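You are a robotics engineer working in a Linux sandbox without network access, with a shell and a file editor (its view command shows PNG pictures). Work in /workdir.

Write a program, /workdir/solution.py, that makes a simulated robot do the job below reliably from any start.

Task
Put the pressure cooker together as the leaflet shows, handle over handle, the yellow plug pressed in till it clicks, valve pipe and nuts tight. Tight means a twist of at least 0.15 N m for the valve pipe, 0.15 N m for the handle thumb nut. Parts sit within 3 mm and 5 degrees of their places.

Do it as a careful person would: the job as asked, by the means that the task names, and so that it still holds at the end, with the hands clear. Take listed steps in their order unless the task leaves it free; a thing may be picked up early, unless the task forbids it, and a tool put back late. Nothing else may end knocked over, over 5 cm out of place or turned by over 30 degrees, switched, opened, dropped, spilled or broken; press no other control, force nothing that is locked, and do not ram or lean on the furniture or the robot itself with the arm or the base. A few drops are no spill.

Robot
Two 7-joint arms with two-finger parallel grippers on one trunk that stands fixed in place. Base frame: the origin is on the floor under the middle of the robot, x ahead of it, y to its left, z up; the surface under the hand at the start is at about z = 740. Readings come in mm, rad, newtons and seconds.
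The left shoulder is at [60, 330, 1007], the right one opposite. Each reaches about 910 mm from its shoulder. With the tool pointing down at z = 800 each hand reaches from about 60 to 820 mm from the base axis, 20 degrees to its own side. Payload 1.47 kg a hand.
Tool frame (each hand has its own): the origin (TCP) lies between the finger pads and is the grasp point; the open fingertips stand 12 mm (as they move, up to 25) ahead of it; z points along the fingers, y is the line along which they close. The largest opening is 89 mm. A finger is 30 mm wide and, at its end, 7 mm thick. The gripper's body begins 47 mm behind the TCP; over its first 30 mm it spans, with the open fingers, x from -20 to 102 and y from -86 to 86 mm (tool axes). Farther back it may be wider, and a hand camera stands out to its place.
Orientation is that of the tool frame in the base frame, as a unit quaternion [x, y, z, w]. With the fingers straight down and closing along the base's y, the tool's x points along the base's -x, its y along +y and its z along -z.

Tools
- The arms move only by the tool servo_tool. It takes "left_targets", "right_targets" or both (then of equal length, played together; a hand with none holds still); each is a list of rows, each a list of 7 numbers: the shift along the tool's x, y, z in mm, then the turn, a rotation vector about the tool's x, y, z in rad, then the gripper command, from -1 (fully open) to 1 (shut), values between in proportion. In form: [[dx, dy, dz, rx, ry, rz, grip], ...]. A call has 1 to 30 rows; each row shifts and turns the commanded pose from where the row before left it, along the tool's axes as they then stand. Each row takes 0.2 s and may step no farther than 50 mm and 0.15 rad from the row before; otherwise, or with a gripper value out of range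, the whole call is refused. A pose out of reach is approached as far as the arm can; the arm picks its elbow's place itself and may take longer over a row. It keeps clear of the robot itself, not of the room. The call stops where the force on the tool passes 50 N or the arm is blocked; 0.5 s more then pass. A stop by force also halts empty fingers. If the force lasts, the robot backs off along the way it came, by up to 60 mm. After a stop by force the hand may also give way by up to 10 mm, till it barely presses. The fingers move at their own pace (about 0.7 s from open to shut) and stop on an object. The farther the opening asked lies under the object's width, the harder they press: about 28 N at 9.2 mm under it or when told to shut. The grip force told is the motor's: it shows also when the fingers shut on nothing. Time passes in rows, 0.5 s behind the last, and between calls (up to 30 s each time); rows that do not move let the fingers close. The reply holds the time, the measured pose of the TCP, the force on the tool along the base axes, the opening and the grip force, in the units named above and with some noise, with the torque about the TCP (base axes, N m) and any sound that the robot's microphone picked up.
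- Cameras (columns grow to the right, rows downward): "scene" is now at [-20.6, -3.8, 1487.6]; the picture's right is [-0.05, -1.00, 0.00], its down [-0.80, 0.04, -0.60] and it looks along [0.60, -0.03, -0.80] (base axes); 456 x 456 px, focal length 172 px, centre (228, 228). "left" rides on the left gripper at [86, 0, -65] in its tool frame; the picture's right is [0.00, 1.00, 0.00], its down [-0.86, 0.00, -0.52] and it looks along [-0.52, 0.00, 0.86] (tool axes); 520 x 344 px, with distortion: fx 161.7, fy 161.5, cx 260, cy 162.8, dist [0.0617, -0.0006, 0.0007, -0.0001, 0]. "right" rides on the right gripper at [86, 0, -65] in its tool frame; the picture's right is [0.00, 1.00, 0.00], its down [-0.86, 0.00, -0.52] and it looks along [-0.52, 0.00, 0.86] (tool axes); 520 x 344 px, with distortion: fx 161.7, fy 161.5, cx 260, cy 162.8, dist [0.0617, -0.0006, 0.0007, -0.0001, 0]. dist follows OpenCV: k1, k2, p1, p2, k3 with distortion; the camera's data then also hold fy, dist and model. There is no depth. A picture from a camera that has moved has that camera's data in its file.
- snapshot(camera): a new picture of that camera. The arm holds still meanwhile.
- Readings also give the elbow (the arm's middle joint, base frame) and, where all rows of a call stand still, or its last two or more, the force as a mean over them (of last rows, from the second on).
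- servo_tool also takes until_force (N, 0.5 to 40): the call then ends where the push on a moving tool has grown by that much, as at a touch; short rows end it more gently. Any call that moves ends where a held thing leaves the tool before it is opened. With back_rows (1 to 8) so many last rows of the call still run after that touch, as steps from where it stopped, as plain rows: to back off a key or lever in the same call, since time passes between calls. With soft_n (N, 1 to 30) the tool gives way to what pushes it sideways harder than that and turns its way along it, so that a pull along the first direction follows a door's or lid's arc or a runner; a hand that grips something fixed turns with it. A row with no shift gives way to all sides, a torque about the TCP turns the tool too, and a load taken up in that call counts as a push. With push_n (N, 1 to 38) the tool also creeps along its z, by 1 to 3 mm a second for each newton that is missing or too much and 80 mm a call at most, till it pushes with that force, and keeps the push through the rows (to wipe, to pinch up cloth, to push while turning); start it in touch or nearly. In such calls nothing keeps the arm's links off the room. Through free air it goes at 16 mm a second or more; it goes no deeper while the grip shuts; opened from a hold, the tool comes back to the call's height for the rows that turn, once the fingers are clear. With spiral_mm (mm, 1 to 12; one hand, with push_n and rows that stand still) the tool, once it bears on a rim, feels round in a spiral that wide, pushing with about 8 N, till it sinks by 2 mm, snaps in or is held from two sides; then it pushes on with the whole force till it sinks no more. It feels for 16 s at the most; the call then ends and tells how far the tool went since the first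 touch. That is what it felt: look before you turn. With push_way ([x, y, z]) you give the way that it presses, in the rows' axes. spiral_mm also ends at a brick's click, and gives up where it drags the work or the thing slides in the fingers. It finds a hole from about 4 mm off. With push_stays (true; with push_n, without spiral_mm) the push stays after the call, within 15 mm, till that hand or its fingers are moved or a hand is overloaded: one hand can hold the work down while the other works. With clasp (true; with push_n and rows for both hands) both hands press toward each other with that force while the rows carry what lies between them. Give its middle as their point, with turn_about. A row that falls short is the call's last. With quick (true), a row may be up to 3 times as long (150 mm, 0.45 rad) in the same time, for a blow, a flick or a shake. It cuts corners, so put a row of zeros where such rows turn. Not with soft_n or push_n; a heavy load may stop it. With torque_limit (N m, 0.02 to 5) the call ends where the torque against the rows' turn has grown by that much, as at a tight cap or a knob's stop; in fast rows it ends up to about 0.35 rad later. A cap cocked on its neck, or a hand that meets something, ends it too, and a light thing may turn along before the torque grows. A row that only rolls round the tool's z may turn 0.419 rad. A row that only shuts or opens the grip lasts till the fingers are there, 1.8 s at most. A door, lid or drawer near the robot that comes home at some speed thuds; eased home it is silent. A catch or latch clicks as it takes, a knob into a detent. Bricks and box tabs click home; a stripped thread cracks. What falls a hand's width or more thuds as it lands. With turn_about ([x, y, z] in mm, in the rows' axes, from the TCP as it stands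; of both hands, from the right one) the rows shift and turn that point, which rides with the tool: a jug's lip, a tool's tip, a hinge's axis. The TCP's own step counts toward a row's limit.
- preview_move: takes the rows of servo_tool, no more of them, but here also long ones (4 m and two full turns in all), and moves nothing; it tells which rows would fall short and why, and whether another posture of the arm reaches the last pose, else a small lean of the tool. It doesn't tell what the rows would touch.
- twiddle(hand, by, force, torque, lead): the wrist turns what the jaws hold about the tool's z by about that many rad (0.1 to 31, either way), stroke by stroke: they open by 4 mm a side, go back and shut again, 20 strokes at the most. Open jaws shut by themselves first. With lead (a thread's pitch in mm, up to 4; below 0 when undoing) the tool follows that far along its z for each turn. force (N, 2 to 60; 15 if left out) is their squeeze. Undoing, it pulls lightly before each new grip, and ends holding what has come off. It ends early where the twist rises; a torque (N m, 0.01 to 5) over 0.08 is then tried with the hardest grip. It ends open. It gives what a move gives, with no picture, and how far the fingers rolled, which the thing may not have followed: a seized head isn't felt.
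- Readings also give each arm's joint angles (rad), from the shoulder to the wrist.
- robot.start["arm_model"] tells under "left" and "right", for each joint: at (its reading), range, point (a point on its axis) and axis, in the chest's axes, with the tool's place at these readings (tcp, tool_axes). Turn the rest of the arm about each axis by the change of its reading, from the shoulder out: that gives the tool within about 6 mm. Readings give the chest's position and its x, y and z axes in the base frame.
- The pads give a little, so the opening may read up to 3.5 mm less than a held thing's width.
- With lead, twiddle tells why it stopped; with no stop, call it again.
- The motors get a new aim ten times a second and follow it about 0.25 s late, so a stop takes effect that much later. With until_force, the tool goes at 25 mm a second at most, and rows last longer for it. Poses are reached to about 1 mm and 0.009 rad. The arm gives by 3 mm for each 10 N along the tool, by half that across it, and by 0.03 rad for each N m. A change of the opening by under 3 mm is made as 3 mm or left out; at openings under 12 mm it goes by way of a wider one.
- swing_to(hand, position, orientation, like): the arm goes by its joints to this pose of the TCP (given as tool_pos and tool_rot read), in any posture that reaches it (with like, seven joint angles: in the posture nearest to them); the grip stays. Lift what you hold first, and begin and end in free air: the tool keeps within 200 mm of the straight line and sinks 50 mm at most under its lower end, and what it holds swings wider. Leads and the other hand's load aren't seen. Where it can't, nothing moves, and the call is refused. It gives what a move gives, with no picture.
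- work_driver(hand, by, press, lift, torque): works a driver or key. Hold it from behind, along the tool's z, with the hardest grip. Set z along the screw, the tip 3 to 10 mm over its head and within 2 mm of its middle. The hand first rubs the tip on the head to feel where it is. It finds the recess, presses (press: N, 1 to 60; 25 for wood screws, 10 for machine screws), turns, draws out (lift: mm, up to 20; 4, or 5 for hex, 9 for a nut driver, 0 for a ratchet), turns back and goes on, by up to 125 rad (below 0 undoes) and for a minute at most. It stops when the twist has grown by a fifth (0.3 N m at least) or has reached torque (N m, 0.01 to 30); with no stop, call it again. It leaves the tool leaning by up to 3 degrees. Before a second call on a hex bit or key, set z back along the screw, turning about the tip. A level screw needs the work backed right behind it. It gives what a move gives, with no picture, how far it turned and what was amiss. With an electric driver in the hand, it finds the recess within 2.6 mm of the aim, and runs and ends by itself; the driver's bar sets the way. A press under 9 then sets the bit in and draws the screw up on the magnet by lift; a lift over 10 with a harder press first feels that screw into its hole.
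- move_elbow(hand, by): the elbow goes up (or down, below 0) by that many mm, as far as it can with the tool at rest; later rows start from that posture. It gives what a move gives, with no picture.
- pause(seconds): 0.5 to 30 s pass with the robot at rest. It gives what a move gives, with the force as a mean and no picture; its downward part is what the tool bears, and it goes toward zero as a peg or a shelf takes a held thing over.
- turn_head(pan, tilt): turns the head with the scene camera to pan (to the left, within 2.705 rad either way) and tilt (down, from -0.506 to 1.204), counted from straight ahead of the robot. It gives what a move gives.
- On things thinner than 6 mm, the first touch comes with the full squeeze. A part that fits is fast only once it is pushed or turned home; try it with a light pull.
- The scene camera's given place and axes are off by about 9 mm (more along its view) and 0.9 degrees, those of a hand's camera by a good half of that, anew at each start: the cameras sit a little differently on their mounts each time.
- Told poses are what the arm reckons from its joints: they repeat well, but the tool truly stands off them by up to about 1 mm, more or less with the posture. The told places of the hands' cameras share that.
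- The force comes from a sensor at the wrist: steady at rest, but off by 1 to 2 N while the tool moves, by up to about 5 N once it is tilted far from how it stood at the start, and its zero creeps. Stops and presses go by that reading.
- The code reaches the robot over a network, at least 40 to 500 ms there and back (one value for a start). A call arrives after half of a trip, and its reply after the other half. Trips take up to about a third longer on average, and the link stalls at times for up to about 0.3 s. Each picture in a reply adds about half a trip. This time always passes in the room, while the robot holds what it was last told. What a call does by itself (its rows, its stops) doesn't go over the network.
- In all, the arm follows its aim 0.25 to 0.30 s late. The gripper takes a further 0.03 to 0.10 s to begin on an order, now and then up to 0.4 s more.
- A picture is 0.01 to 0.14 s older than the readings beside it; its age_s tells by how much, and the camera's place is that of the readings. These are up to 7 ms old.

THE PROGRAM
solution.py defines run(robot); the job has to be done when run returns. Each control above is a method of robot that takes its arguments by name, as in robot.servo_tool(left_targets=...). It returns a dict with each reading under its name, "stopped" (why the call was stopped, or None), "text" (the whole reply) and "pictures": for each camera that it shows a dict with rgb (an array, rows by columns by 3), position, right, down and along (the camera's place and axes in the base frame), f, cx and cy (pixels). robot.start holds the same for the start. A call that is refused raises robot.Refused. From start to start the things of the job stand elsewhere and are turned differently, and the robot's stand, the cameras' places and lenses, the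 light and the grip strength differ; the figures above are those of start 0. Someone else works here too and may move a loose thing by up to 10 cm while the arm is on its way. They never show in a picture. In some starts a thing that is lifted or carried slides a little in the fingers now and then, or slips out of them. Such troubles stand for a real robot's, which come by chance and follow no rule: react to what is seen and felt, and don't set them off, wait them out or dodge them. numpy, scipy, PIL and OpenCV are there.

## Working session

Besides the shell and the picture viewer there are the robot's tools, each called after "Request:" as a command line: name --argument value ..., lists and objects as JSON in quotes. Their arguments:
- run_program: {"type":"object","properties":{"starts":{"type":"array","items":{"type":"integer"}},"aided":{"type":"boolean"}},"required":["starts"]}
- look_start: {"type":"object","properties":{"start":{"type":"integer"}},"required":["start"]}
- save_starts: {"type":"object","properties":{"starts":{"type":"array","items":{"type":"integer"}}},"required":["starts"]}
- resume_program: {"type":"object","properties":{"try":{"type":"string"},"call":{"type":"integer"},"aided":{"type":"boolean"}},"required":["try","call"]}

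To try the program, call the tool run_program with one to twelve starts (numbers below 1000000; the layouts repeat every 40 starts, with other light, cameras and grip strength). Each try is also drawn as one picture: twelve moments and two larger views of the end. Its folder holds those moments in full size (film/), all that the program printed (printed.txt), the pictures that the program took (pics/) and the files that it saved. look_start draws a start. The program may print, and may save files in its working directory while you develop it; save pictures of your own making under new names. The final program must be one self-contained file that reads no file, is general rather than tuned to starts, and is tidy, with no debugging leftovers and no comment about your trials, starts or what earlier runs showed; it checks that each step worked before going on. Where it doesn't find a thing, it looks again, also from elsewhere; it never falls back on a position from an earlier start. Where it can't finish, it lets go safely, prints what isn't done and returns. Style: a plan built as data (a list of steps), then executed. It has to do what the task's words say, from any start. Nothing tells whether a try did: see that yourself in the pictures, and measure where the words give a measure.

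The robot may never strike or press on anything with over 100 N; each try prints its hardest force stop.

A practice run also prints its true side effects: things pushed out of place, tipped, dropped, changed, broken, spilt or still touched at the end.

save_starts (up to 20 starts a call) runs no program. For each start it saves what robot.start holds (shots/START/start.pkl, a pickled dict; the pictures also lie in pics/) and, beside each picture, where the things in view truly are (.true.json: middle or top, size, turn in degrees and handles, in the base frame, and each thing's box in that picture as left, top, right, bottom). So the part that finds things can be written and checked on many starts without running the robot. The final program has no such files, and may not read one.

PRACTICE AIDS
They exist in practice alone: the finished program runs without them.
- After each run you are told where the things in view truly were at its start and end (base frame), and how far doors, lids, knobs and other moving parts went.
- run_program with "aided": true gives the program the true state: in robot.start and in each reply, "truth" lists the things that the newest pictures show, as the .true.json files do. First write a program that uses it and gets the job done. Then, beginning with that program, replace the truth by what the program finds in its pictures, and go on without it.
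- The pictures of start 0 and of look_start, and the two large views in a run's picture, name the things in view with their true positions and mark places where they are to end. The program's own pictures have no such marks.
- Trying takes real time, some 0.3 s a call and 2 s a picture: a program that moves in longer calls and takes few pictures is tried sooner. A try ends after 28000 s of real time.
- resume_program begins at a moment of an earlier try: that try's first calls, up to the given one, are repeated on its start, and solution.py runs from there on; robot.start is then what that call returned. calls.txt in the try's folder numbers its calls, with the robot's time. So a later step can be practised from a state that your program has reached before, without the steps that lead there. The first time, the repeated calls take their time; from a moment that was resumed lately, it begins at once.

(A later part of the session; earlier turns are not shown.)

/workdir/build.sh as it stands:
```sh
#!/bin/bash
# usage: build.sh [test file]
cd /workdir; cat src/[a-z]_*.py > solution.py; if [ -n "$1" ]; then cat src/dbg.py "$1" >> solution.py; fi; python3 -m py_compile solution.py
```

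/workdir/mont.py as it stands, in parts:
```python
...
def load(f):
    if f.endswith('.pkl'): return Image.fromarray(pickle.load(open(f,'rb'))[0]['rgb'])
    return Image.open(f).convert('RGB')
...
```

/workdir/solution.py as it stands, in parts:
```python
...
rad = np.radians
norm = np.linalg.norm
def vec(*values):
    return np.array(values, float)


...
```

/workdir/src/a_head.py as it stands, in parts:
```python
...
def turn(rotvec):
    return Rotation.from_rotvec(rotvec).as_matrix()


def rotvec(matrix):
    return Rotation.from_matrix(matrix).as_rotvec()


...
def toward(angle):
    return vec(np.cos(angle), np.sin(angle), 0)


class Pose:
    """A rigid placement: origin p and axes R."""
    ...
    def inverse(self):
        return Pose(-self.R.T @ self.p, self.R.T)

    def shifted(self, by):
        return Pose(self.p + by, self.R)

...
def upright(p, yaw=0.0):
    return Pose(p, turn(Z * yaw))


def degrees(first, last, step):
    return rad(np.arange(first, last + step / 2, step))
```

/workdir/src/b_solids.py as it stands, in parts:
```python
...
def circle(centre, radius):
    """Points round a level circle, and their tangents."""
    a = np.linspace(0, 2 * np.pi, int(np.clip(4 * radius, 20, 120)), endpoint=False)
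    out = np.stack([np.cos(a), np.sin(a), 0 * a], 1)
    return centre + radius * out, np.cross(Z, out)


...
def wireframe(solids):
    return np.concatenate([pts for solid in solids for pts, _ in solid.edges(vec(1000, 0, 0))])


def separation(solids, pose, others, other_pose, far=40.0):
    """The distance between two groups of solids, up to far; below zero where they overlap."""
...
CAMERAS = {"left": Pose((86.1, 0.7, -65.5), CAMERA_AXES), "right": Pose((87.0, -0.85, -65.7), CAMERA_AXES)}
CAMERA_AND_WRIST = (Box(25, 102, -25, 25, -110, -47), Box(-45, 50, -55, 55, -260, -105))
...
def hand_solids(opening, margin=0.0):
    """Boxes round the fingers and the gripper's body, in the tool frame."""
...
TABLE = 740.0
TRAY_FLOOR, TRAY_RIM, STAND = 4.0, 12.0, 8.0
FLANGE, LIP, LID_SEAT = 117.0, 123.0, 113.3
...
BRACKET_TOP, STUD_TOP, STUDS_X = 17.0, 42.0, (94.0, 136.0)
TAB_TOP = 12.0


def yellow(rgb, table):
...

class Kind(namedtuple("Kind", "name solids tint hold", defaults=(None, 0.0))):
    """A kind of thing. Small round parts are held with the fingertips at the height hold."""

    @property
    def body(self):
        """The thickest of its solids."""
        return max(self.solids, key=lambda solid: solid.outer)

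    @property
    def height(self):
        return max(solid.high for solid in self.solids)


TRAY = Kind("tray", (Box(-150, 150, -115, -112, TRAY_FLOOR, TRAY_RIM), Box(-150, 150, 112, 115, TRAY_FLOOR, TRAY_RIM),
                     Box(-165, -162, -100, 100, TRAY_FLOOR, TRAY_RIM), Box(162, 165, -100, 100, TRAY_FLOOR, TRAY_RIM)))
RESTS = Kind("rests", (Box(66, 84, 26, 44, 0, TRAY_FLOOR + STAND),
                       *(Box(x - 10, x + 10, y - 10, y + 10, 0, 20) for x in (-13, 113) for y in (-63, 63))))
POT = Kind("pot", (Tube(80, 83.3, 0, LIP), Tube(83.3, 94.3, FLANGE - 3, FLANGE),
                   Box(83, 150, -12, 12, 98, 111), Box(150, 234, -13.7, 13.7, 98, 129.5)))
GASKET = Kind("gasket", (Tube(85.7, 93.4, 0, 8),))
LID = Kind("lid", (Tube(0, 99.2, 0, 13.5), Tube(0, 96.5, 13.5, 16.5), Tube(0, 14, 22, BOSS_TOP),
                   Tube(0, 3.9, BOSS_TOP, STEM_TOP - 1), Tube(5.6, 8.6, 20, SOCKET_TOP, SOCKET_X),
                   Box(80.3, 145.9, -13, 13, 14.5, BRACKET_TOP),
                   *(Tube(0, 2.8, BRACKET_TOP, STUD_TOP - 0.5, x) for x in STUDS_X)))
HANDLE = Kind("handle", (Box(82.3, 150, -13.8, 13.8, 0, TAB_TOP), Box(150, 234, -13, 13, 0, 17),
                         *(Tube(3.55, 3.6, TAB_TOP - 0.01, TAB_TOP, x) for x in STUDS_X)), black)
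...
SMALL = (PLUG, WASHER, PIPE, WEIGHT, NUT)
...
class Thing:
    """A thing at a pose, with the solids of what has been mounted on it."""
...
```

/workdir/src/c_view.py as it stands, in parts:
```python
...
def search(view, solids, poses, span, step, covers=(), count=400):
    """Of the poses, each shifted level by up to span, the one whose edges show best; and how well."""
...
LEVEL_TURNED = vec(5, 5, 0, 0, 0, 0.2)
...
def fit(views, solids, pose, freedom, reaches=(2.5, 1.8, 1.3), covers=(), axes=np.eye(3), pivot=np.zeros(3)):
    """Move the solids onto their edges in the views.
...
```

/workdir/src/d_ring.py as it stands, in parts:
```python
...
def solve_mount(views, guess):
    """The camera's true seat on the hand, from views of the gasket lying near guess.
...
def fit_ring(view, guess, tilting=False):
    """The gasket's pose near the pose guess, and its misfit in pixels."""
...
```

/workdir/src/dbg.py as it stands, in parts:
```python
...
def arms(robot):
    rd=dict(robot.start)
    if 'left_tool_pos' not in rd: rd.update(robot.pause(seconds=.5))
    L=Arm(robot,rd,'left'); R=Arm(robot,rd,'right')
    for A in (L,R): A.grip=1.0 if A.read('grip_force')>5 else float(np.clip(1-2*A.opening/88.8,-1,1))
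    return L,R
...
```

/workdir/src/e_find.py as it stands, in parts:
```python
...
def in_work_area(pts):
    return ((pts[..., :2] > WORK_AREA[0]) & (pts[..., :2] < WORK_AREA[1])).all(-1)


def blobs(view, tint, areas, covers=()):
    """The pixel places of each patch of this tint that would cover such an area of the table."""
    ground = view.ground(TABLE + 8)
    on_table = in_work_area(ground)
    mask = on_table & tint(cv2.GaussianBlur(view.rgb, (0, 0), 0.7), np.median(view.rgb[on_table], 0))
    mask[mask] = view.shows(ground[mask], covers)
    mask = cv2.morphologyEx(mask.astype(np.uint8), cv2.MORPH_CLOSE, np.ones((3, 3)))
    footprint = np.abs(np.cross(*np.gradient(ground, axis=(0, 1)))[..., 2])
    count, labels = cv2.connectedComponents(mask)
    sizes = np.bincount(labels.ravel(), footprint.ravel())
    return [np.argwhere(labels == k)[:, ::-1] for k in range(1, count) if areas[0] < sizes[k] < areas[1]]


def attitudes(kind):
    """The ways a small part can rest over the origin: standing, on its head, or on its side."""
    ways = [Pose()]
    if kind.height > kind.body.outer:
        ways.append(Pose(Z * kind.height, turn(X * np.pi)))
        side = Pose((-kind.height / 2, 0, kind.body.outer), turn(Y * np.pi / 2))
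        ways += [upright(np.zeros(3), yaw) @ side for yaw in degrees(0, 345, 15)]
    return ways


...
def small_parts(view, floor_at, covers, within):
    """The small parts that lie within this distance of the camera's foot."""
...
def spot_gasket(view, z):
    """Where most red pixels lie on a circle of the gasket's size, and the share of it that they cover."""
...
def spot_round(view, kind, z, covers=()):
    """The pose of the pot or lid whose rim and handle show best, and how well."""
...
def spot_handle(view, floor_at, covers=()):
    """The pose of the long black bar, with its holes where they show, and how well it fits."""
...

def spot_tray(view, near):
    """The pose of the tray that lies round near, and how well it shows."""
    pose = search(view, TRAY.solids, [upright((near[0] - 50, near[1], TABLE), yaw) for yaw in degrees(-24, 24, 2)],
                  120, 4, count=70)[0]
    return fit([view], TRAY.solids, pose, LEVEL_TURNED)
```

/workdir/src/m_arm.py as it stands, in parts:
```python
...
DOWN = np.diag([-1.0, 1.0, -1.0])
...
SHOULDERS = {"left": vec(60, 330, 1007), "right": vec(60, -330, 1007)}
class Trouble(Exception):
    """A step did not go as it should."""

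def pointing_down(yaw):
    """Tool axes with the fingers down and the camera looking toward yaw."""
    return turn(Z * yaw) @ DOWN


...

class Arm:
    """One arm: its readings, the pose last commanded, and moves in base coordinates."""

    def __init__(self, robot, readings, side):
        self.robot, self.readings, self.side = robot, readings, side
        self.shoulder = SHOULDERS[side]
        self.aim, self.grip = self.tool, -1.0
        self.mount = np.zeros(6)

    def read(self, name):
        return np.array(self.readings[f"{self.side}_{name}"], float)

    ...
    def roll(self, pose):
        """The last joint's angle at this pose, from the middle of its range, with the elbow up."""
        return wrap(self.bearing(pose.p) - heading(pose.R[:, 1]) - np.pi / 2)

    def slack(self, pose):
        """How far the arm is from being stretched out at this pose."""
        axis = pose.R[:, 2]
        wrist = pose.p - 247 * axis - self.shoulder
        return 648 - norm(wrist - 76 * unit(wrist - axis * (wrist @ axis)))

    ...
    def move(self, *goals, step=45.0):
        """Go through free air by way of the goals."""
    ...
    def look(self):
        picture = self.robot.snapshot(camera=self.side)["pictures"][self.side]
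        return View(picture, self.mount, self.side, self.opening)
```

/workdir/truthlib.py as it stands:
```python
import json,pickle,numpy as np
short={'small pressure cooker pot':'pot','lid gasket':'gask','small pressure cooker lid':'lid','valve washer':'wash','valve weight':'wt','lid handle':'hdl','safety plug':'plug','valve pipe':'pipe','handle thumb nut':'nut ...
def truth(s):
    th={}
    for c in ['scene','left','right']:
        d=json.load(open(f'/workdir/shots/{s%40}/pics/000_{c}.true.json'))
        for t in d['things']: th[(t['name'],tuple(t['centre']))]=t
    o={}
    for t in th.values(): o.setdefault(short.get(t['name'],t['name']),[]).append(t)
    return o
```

```bash
cd /workdir && python3 - <<'E'
import re
p='src/e_find.py'; s=open(p).read()
old=s[s.index('def blobs('):s.index('def attitudes(')]
new='''def blobs(view, tint, areas, covers=()):
    """The pixel places of each patch of this tint that shows whole and would cover such an area of the table."""
    ground = view.ground(TABLE + 8)
    on_table = in_work_area(ground)
    tinted = tint(cv2.GaussianBlur(view.rgb, (0, 0), 0.7), np.median(view.rgb[on_table], 0))
    count, labels = cv2.connectedComponents(cv2.morphologyEx(tinted.astype(np.uint8), cv2.MORPH_CLOSE, np.ones((3, 3))))
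    footprint = np.abs(np.cross(*np.gradient(ground, axis=(0, 1)))[..., 2])
    sizes = np.bincount(labels.ravel(), footprint.ravel())
    patches = [labels == k for k in range(1, count) if areas[0] < sizes[k] < areas[1]]
    return [np.argwhere(patch)[:, ::-1] for patch in patches
            if on_table[patch].all() and view.shows(ground[patch], covers).mean() > 0.97]


'''
s=s.replace(old,new)
open(p,'w').write(s)
p='src/m_arm.py'; s=open(p).read()
old=s[s.index('def pointing_down('):s.index('class Arm:')]
new='''def pointing_down(yaw, lean=0.0):
    """Tool axes with the camera looking toward yaw, and the fingers down but swung by lean to the camera's side."""
    return turn(Z * yaw) @ DOWN @ turn(Y * lean)


def camera_at(eye, yaw, lean=0.0):
    """The tool pose that puts the camera at eye."""
    axes = pointing_down(yaw, lean)
    return Pose(eye - axes @ CAMERAS["right"].p, axes)


'''
s=s.replace(old,new)
open(p,'w').write(s)
E
cat > src/n_bench.py <<'E'

# ---------------------------------------------------------------- the bench: what is where, and how to get there

PARKING = {"left": vec(400, 450, 1020), "right": vec(400, -450, 1020)}
STATIONS = (("left", vec(620, 330, 1120)), ("right", vec(620, -320, 1120)), ("right", vec(640, 0, 1150)))
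STATION_SHIFTS = (vec(0, 0, 0), vec(-90, 70, -20), vec(70, -70, -20))
GAUGE_VIEWS = ((110, (-40, 0, 0)), (250, (-40, 0, 0)), (180, (-120, 70, 10)), (180, (-120, -70, 10)), (180, (-100, 0, 90)))
MOST_ROLL = 2.35


def best(options, merit, lack):
    """The option of the highest merit, which must not be below zero."""
    merits = [merit(option) for option in options]
    if not merits or max(merits) < 0:
        raise Trouble(lack)
    return options[int(np.argmax(merits))]


def apart(p, q):
    return float(norm((p - q)[:2]))


def from_path(p, a, b):
    """The level distance of p from the straight way between a and b."""
    way = (b - a)[:2]
    return apart(p, a + (b - a) * np.clip((p - a)[:2] @ way / (way @ way + 1e-9), 0, 1))


class Bench:
    """The two arms, and the things on the table as last seen."""

    def __init__(self, robot):
        readings = dict(robot.start)
        self.arms = {side: Arm(robot, readings, side) for side in SHOULDERS}
        self.things = []
        self.fitted = []

    def all_of(self, *kinds):
        return [thing for thing in self.things if thing.kind in kinds]

    def one(self, kind):
        return next(iter(self.all_of(kind)), None)

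    def put(self, kind, pose):
        """Note the pose of a thing of which there is only one."""
        if self.one(kind) is None:
            self.things.append(Thing(kind, pose))
        self.one(kind).pose = pose

    def covers(self, but=None):
        return [(thing.solids, thing.pose) for thing in self.all_of(POT, LID) if thing is not but]

    def floor_at(self, p):
        for rests in self.all_of(RESTS):
            if apart(rests.pose @ WASHER_STAND, p) < 14:
                return TABLE + TRAY_FLOOR + STAND
        on_tray = any((np.abs(tray.pose.inverse() @ p)[:2] < (163, 113)).all() for tray in self.all_of(TRAY))
        return TABLE + TRAY_FLOOR * on_tray

    # Room for the hand

    def fitness(self, arm, pose, opening, but=None):
        """Up to 10: how well the arm reaches pose and the hand has room there. Below zero it does not."""
        merit = min(10, arm.slack(pose) / 3, 20 * (MOST_ROLL - abs(arm.roll(pose))))
        hand = hand_solids(opening) + CAMERA_AND_WRIST
        for thing in self.things:
            if merit > 0 and thing is not but and apart(thing.middle, pose.p) < 330:
                merit = min(merit, separation(hand, pose, thing.solids, thing.pose, 12.0) - 1.5)
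        return merit

    def nearest_arm(self, p):
        return self.arms["left" if p[1] > 60 else "right"]

    def travel(self, arm, goal, load=0.0, radius=0.0):
        """Bring the hand to goal over all that lies between. What it holds hangs by load, and has this radius."""
        for other in self.arms.values():
            if other is not arm and apart(other.aim.p, goal.p) < 480:
                self.park(other)
        start, level = arm.aim, TABLE + 60
        pot, lid = self.one(POT), self.one(LID)
        top = wireframe(lid.solids)[:, 2].max() + lid.pose.p[2] if LID in self.fitted else TABLE + 130
        if pot is None or any(from_path(pot.pose @ (X * x), start.p, goal.p) < reach + max(radius, 105)
                              for x, reach in ((0, 100), (150, 30), (220, 30))):
            level = top + 10
        upright_hand = min(-start.R[2, 2], -goal.R[2, 2]) > 0.85
        z = level + max(load, 28 if upright_hand else 50)
        if apart(start.p, goal.p) < 25 and norm(rotvec(start.R.T @ goal.R)) < 0.15:
            z = 0
        over = [pose.shifted(Z * max(z - pose.p[2], 0)) for pose in (start, goal)]
        arm.move(*over, goal)

    def park(self, arm):
        if norm(arm.aim.p - PARKING[arm.side]) > 10:
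            arm.move(arm.aim.shifted(Z * max(990 - arm.aim.p[2], 0)), Pose(PARKING[arm.side], pointing_down(np.pi)))

    # Looking

    def look_over(self, arm, p, height, yaw=np.pi, load=0.0):
        """A view down on p, as near to this height and yaw as the hand finds room."""
        def pose_of(option):
            more, turned, lean = option
            return camera_at(p + Z * (height + more) - toward(yaw + turned) * (20 - height * np.tan(lean)),
                             yaw + turned, lean)

        options = sorted(product((0, 30, 60, 120), degrees(-180, 150, 30), (0, rad(25))),
                         key=lambda option: option[0] + 20 * abs(option[1]) + 150 * option[2])
        for pose in map(pose_of, options):
            if self.fitness(arm, pose.shifted(-Z * load), arm.opening) > 5:
                self.travel(arm, pose, 25 + load)
                return arm.look()
        raise Trouble("there is no room to look from")

    def note_small_parts(self, view, within):
        """Put what the view shows of the small parts in place of what was known there."""
        found = small_parts(view, self.floor_at, self.covers(), within)
        for thing in self.all_of(*SMALL):
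            in_sight = apart(thing.middle, view.camera.p) < within - 10 and view.shows(
                circle(thing.middle, 24)[0], self.covers()).all()
            if in_sight or any(apart(thing.middle, other.middle) < 16 for other in found):
                self.things.remove(thing)
        self.things += found
        return found

    def survey(self, shift=STATION_SHIFTS[0]):
        """Look over the whole table, and note all that is not yet part of the cooker."""
        views = []
        for side, eye in STATIONS:
            self.travel(self.arms[side], camera_at(eye + shift, np.pi, rad(20)))
            views.append(self.arms[side].look())
        left, right, middle = views

        def note(kind, findings, least):
            pose, merit = max(findings, key=lambda finding: finding[1])
            if merit > least:
                self.put(kind, pose)

        if LID in self.fitted:
            note(LID, [spot_round(middle, LID, TABLE + LID_SEAT)], 0.2)
            self.put(POT, self.one(LID).pose.shifted(-Z * LID_SEAT))
        else:
            note(POT, [spot_round(middle, POT, TABLE)], 0.2)
            note(LID, [spot_round(left, LID, TABLE + TRAY_FLOOR, self.covers(self.one(LID)))], 0.2)
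        if GASKET not in self.fitted:
            note(GASKET, [spot_gasket(view, TABLE + TRAY_FLOOR + STAND) for view in (right, middle)], 0.4)
        if not self.all_of(TRAY) and self.one(GASKET) and self.one(LID):
            for view, kind in ((right, GASKET), (left, LID)):
                self.things.append(Thing(TRAY, spot_tray(view, self.one(kind).pose.p, self.covers())[0]))
            self.put(RESTS, self.one(TRAY).pose)
        if HANDLE not in self.fitted:
            note(HANDLE, [spot_handle(view, self.floor_at, self.covers()) for view in (left, middle)], 0.1)
        for view in (left, middle, right):
            self.note_small_parts(view, 330)

    def track(self, view, thing, span=10):
        """Correct the thing's pose from a close view. Tells whether it shows there."""
        if thing.kind is GASKET:
            pose, misfit = fit_ring(view, thing.pose)
            shows = misfit < 0.6
        else:
            covers, pivot = self.covers(thing) * (LID not in self.fitted), X * 158 * (thing.kind is HANDLE)
            turned = [thing.pose @ upright(pivot, yaw) @ Pose(-pivot) for yaw in degrees(-span, span, 2)]
            pose = search(view, thing.solids, turned, span, 1.25, covers, 250)[0]
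            pose, share = fit([view], thing.solids, pose, LEVEL_TURNED, covers=covers, pivot=pivot)
            shows = share > 0.4
        if shows:
            thing.pose = pose
            if thing.kind is LID and LID in self.fitted:
                self.put(POT, pose.shifted(-Z * LID_SEAT))
        return shows

    def inspect(self, arm, thing, yaw):
        """Look closely at the thing. Returns it as it is seen now, or None."""
        if thing.kind in SMALL:
            p = thing.middle
            found = self.note_small_parts(self.look_over(arm, p, 135, yaw), 150)
            return next((other for other in found if other.kind is thing.kind and apart(other.middle, p) < 20), None)
        p = thing.middle if thing.kind is HANDLE else thing.pose @ (Z * LIP * (thing.kind is POT))
        view = self.look_over(arm, p, 190, yaw)
        if thing.kind is HANDLE:
            thing.pose = spot_handle(view, self.floor_at, self.covers())[0] or thing.pose
        return thing if self.track(view, thing, 14) else None

    def find(self, kind, yaw=np.pi):
        """A thing of this kind, freshly seen from near. Where it is not found, the table is looked over anew."""
        for shift in (*STATION_SHIFTS, None):
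            for _ in range(3 if kind in SMALL else 1):
                thing = self.one(kind)
                thing = thing and self.inspect(self.nearest_arm(thing.middle), thing, yaw)
                if thing:
                    return thing
            if shift is not None:
                self.survey(shift)
        raise Trouble(f"the {kind.name} was not found")

    def gauge(self, arm, ring):
        """Find how the hand's camera truly sits, from five views of the gasket at ring. Returns its place."""
        views = []
        for yaw, offset in GAUGE_VIEWS:
            poses = [Pose(ring + Z * height + offset, pointing_down(rad(yaw))) for height in range(85, 200, 20)]
            self.travel(arm, next((pose for pose in poses if self.fitness(arm, pose, arm.opening) > 8), poses[-1]))
            views.append(arm.look())
        mount, ring, misfit = solve_mount(views, ring)
        if misfit > 0.4:
            raise Trouble("the views of the gasket do not agree")
        arm.mount = mount
        return ring
E
python3 - <<'E'
p='/workdir/src/b_solids.py'; s=open(p).read()
s=s.replace('TAB_TOP = 12.0\n','TAB_TOP = 12.0\nWASHER_STAND = vec(75, 35, 0)\n')
s=s.replace('''class Kind(namedtuple("Kind", "name solids tint hold", defaults=(None, 0.0))):
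    """A kind of thing. Small round parts are held with the fingertips at the height hold."""
''','''@dataclass(frozen=True, eq=False)
class Kind:
    """A kind of thing. Small round parts are held with the fingertips at the height hold."""
    name: str
    solids: tuple
    tint: object = None
    hold: float = 0.0
''')
open(p,'w').write(s)
p='/workdir/src/e_find.py'; s=open(p).read()
s=s.replace('def spot_tray(view, near):','def spot_tray(view, near, covers):').replace('120, 4, count=70)[0]','120, 4, covers, 70)[0]').replace('return fit([view], TRAY.solids, pose, LEVEL_TURNED)','return fit([view], TRAY.solids, pose, LEVEL_TURNED, covers=covers)')
open(p,'w').write(s)
E
python3 -c "
import json;print([ (t['name'],t['centre'],t['yaw'],t['size']) for t in json.load(open('/workdir/shots/33/pics/000_scene.true.json'))['things']])"; cat runs/025_start41/pics/*.json | head -c 600; ls runs/025_start41/pics | head -8; tail -3 runs/025_start41/calls.txt
```

```text
[('small pressure cooker pot', [692.0, 44.0, 805.0], 149.0, [330.0, 189.0, 130.0]), ('lid gasket', [664.0, -275.0, 756.0], -78.0, [187.0, 187.0, 8.0]), ('small pressure cooker lid', [662.0, 379.0, 767.0], 179.0, [246.0, 199.0, 47.0]), ('valve washer', [681.0, -236.0, 753.0], -78.0, [22.0, 22.0, 3.0]), ('valve weight', [625.0, -283.0, 757.0], -78.0, [28.0, 28.0, 26.0]), ('lid handle', [510.0, 382.0, 753.0], -91.0, [153.0, 28.0, 18.0]), ('safety plug', [517.0, -306.0, 754.0], -78.0, [16.0, 16.0, 20.0]), ('valve pipe', [734.0, -165.0, 755.0], 27.0, [22.0, 22.0, 30.0]), ('handle thumb nut', [500.0, -155.0, 748.0], -160.0, [22.0, 22.0, 16.0]), ('handle thumb nut', [539.0, -402.0, 752.0], -105.0, [22.0, 22.0, 16.0]), ('beige tray', [615.0, -285.0, 746.0], -78.0, [230.0, 330.0, 12.0]), ('brown tray', [635.0, 380.0, 746.0],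 -91.0, [240.0, 330.0, 12.0])]
{"position": [285.5, 123.2, 1141.2], "right": [-0.0025, 1.0, -0.0001], "down": [0.8555, 0.0023, 0.5179], "along": [0.5179, 0.0012, -0.8555], "f": 161.7, "cx": 260.0, "cy": 162.8, "fy": 161.5, "dist": [0.0617, -0.0006, 0.0007, -0.0001, 0], "model": "radial", "age_s": 0.044}{"position": [358.5, -331.3, 1133.0], "right": [-0.0016, 1.0, 0.0007], "down": [0.8557, 0.0011, 0.5174], "along": [0.5174, 0.0014, -0.8557], "f": 161.7, "cx": 260.0, "cy": 162.8, "fy": 161.5, "dist": [0.0617, -0.0006, 0.0007, -0.0001, 0], "model": "radial", "age_s": 0.024}{"position": [-14.3, -0.7, 1495.9], "right": [-0.0087,000_left.json
000_left.png
000_right.json
000_right.png
000_scene.json
000_scene.png
005_left.json
005_left.png
35 46.1 s snapshot
36 48.3 s servo_tool
37 48.4 s snapshot
```

```bash
cd /workdir && ls -la src && ./build.sh && echo built && grep -n "WASHER_STAND\|class Kind\|def camera_at\|def spot_tray" solution.py && python3 - <<'E'
import sys; sys.path.insert(0,'/workdir')
from truthlib import truth
import numpy as np
out=[]
for s in range(40):
    T=truth(s); l=T['lid'][0]; a=np.radians(l['yaw']); b=T.get('brown tray',[None])[0]; h=T['hdl'][0]
    out.append(f"{s}: lid({l['centre'][0]-23.5*np.cos(a):.0f},{l['centre'][1]-23.5*np.sin(a):.0f},{l['centre'][2]:.0f},{l['yaw']:.0f}) h({h['centre'][0]:.0f},{h['centre'][1]:.0f},{h['centre'][2]:.0f},{h['yaw']:.0f}) "+(f"t({b['centre'][0]:.0f},{b['centre'][1]:.0f},{b['yaw']:.0f},{b['size'][0]:.0f})" if b else ''))
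print('\n'.join(out))
E
```

```text
total 72
drwxr-xr-x 2 agent agent 4096 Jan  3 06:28 .
drwxr-xr-x 9 agent agent 4096 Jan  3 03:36 ..
-rw-r--r-- 1 agent agent 1993 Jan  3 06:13 a_head.py
-rw-r--r-- 1 agent agent 8776 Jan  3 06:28 b_solids.py
-rw-r--r-- 1 agent agent 8361 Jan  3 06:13 c_view.py
-rw-r--r-- 1 agent agent 3261 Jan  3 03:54 d_ring.py
-rw-r--r-- 1 agent agent 2342 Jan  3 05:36 dbg.py
-rw-r--r-- 1 agent agent 6071 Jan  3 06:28 e_find.py
-rw-r--r-- 1 agent agent 5354 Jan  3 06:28 m_arm.py
-rw-r--r-- 1 agent agent 9883 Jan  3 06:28 n_bench.py
built
226:WASHER_STAND = vec(75, 35, 0)
242:class Kind:
638:def spot_tray(view, near, covers):
660:def camera_at(eye, yaw, lean=0.0):
830:            if apart(rests.pose @ WASHER_STAND, p) < 14:
0: lid(683,296,767,-179) h(509,292,753,-89) t(634,295,-89,240)
1: lid(680,343,767,-177) h(505,334,753,-87) 
2: lid(729,313,767,179) h(554,315,753,-91) 
3: lid(681,334,767,166) h(511,377,753,-104) 
4: lid(735,420,767,-163) h(568,368,753,-73) 
5: lid(663,396,767,-175) h(489,380,753,-85) t(613,392,-85,240)
6: lid(714,300,767,180) h(540,299,753,-90) 
7: lid(717,282,767,179) h(542,284,753,-91) t(667,283,-91,240)
8: lid(724,337,767,172) h(548,387,753,86) 
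9: lid(668,348,767,177) h(494,356,753,-93) 
10: lid(731,352,767,176) h(556,365,753,-94) 
11: lid(671,377,767,-179) h(497,375,753,-89) 
12: lid(658,397,767,27) h(478,387,753,-89) 
13: lid(678,332,767,-177) h(504,323,753,-87) 
14: lid(726,400,767,-95) h(543,374,753,-86) 
15: lid(686,407,767,179) h(511,409,753,-91) 
16: lid(710,371,767,174) h(536,389,753,-96) 
17: lid(686,243,767,163) h(518,294,753,-107) 
18: lid(666,178,767,-171) h(493,148,753,-81) 
19: lid(727,389,767,-176) h(553,375,753,-86) 
20: lid(656,349,767,57) h(480,395,753,-101) t(603,372,-101,240)
21: lid(665,222,767,-178) h(490,216,753,-88) 
22: lid(670,321,767,176) h(496,333,753,-94) 
23: lid(733,498,767,173) h(559,519,753,-97) 
24: lid(673,384,767,-173) h(485,325,753,-82) t(624,378,-83,240)
25: lid(726,307,767,-160) h(562,247,753,-70) 
26: lid(719,321,767,-170) h(547,290,753,-80) 
27: lid(677,410,767,177) h(502,418,753,-93) t(627,412,-93,240)
28: lid(723,354,767,-177) h(548,344,753,-87) 
29: lid(717,381,767,163) h(550,432,753,-107) 
30: lid(609,431,767,-4) h(469,421,753,-91) t(594,420,-91,240)
31: lid(700,313,767,-39) h(545,349,753,-106) 
32: lid(661,343,767,109) h(469,356,753,-90) 
33: lid(685,379,767,179) h(510,382,753,-91) t(635,380,-91,240)
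34: lid(657,429,767,-87) h(513,426,753,-88) 
35: lid(674,307,767,-30) h(499,372,753,76) 
36: lid(679,382,767,-170) h(507,351,753,-80) 
37: lid(683,347,767,-179) h(509,345,753,-89) 
38: lid(731,330,767,172) h(558,354,753,-98) 
39: lid(677,289,767,-175) h(502,274,753,-85) 
```

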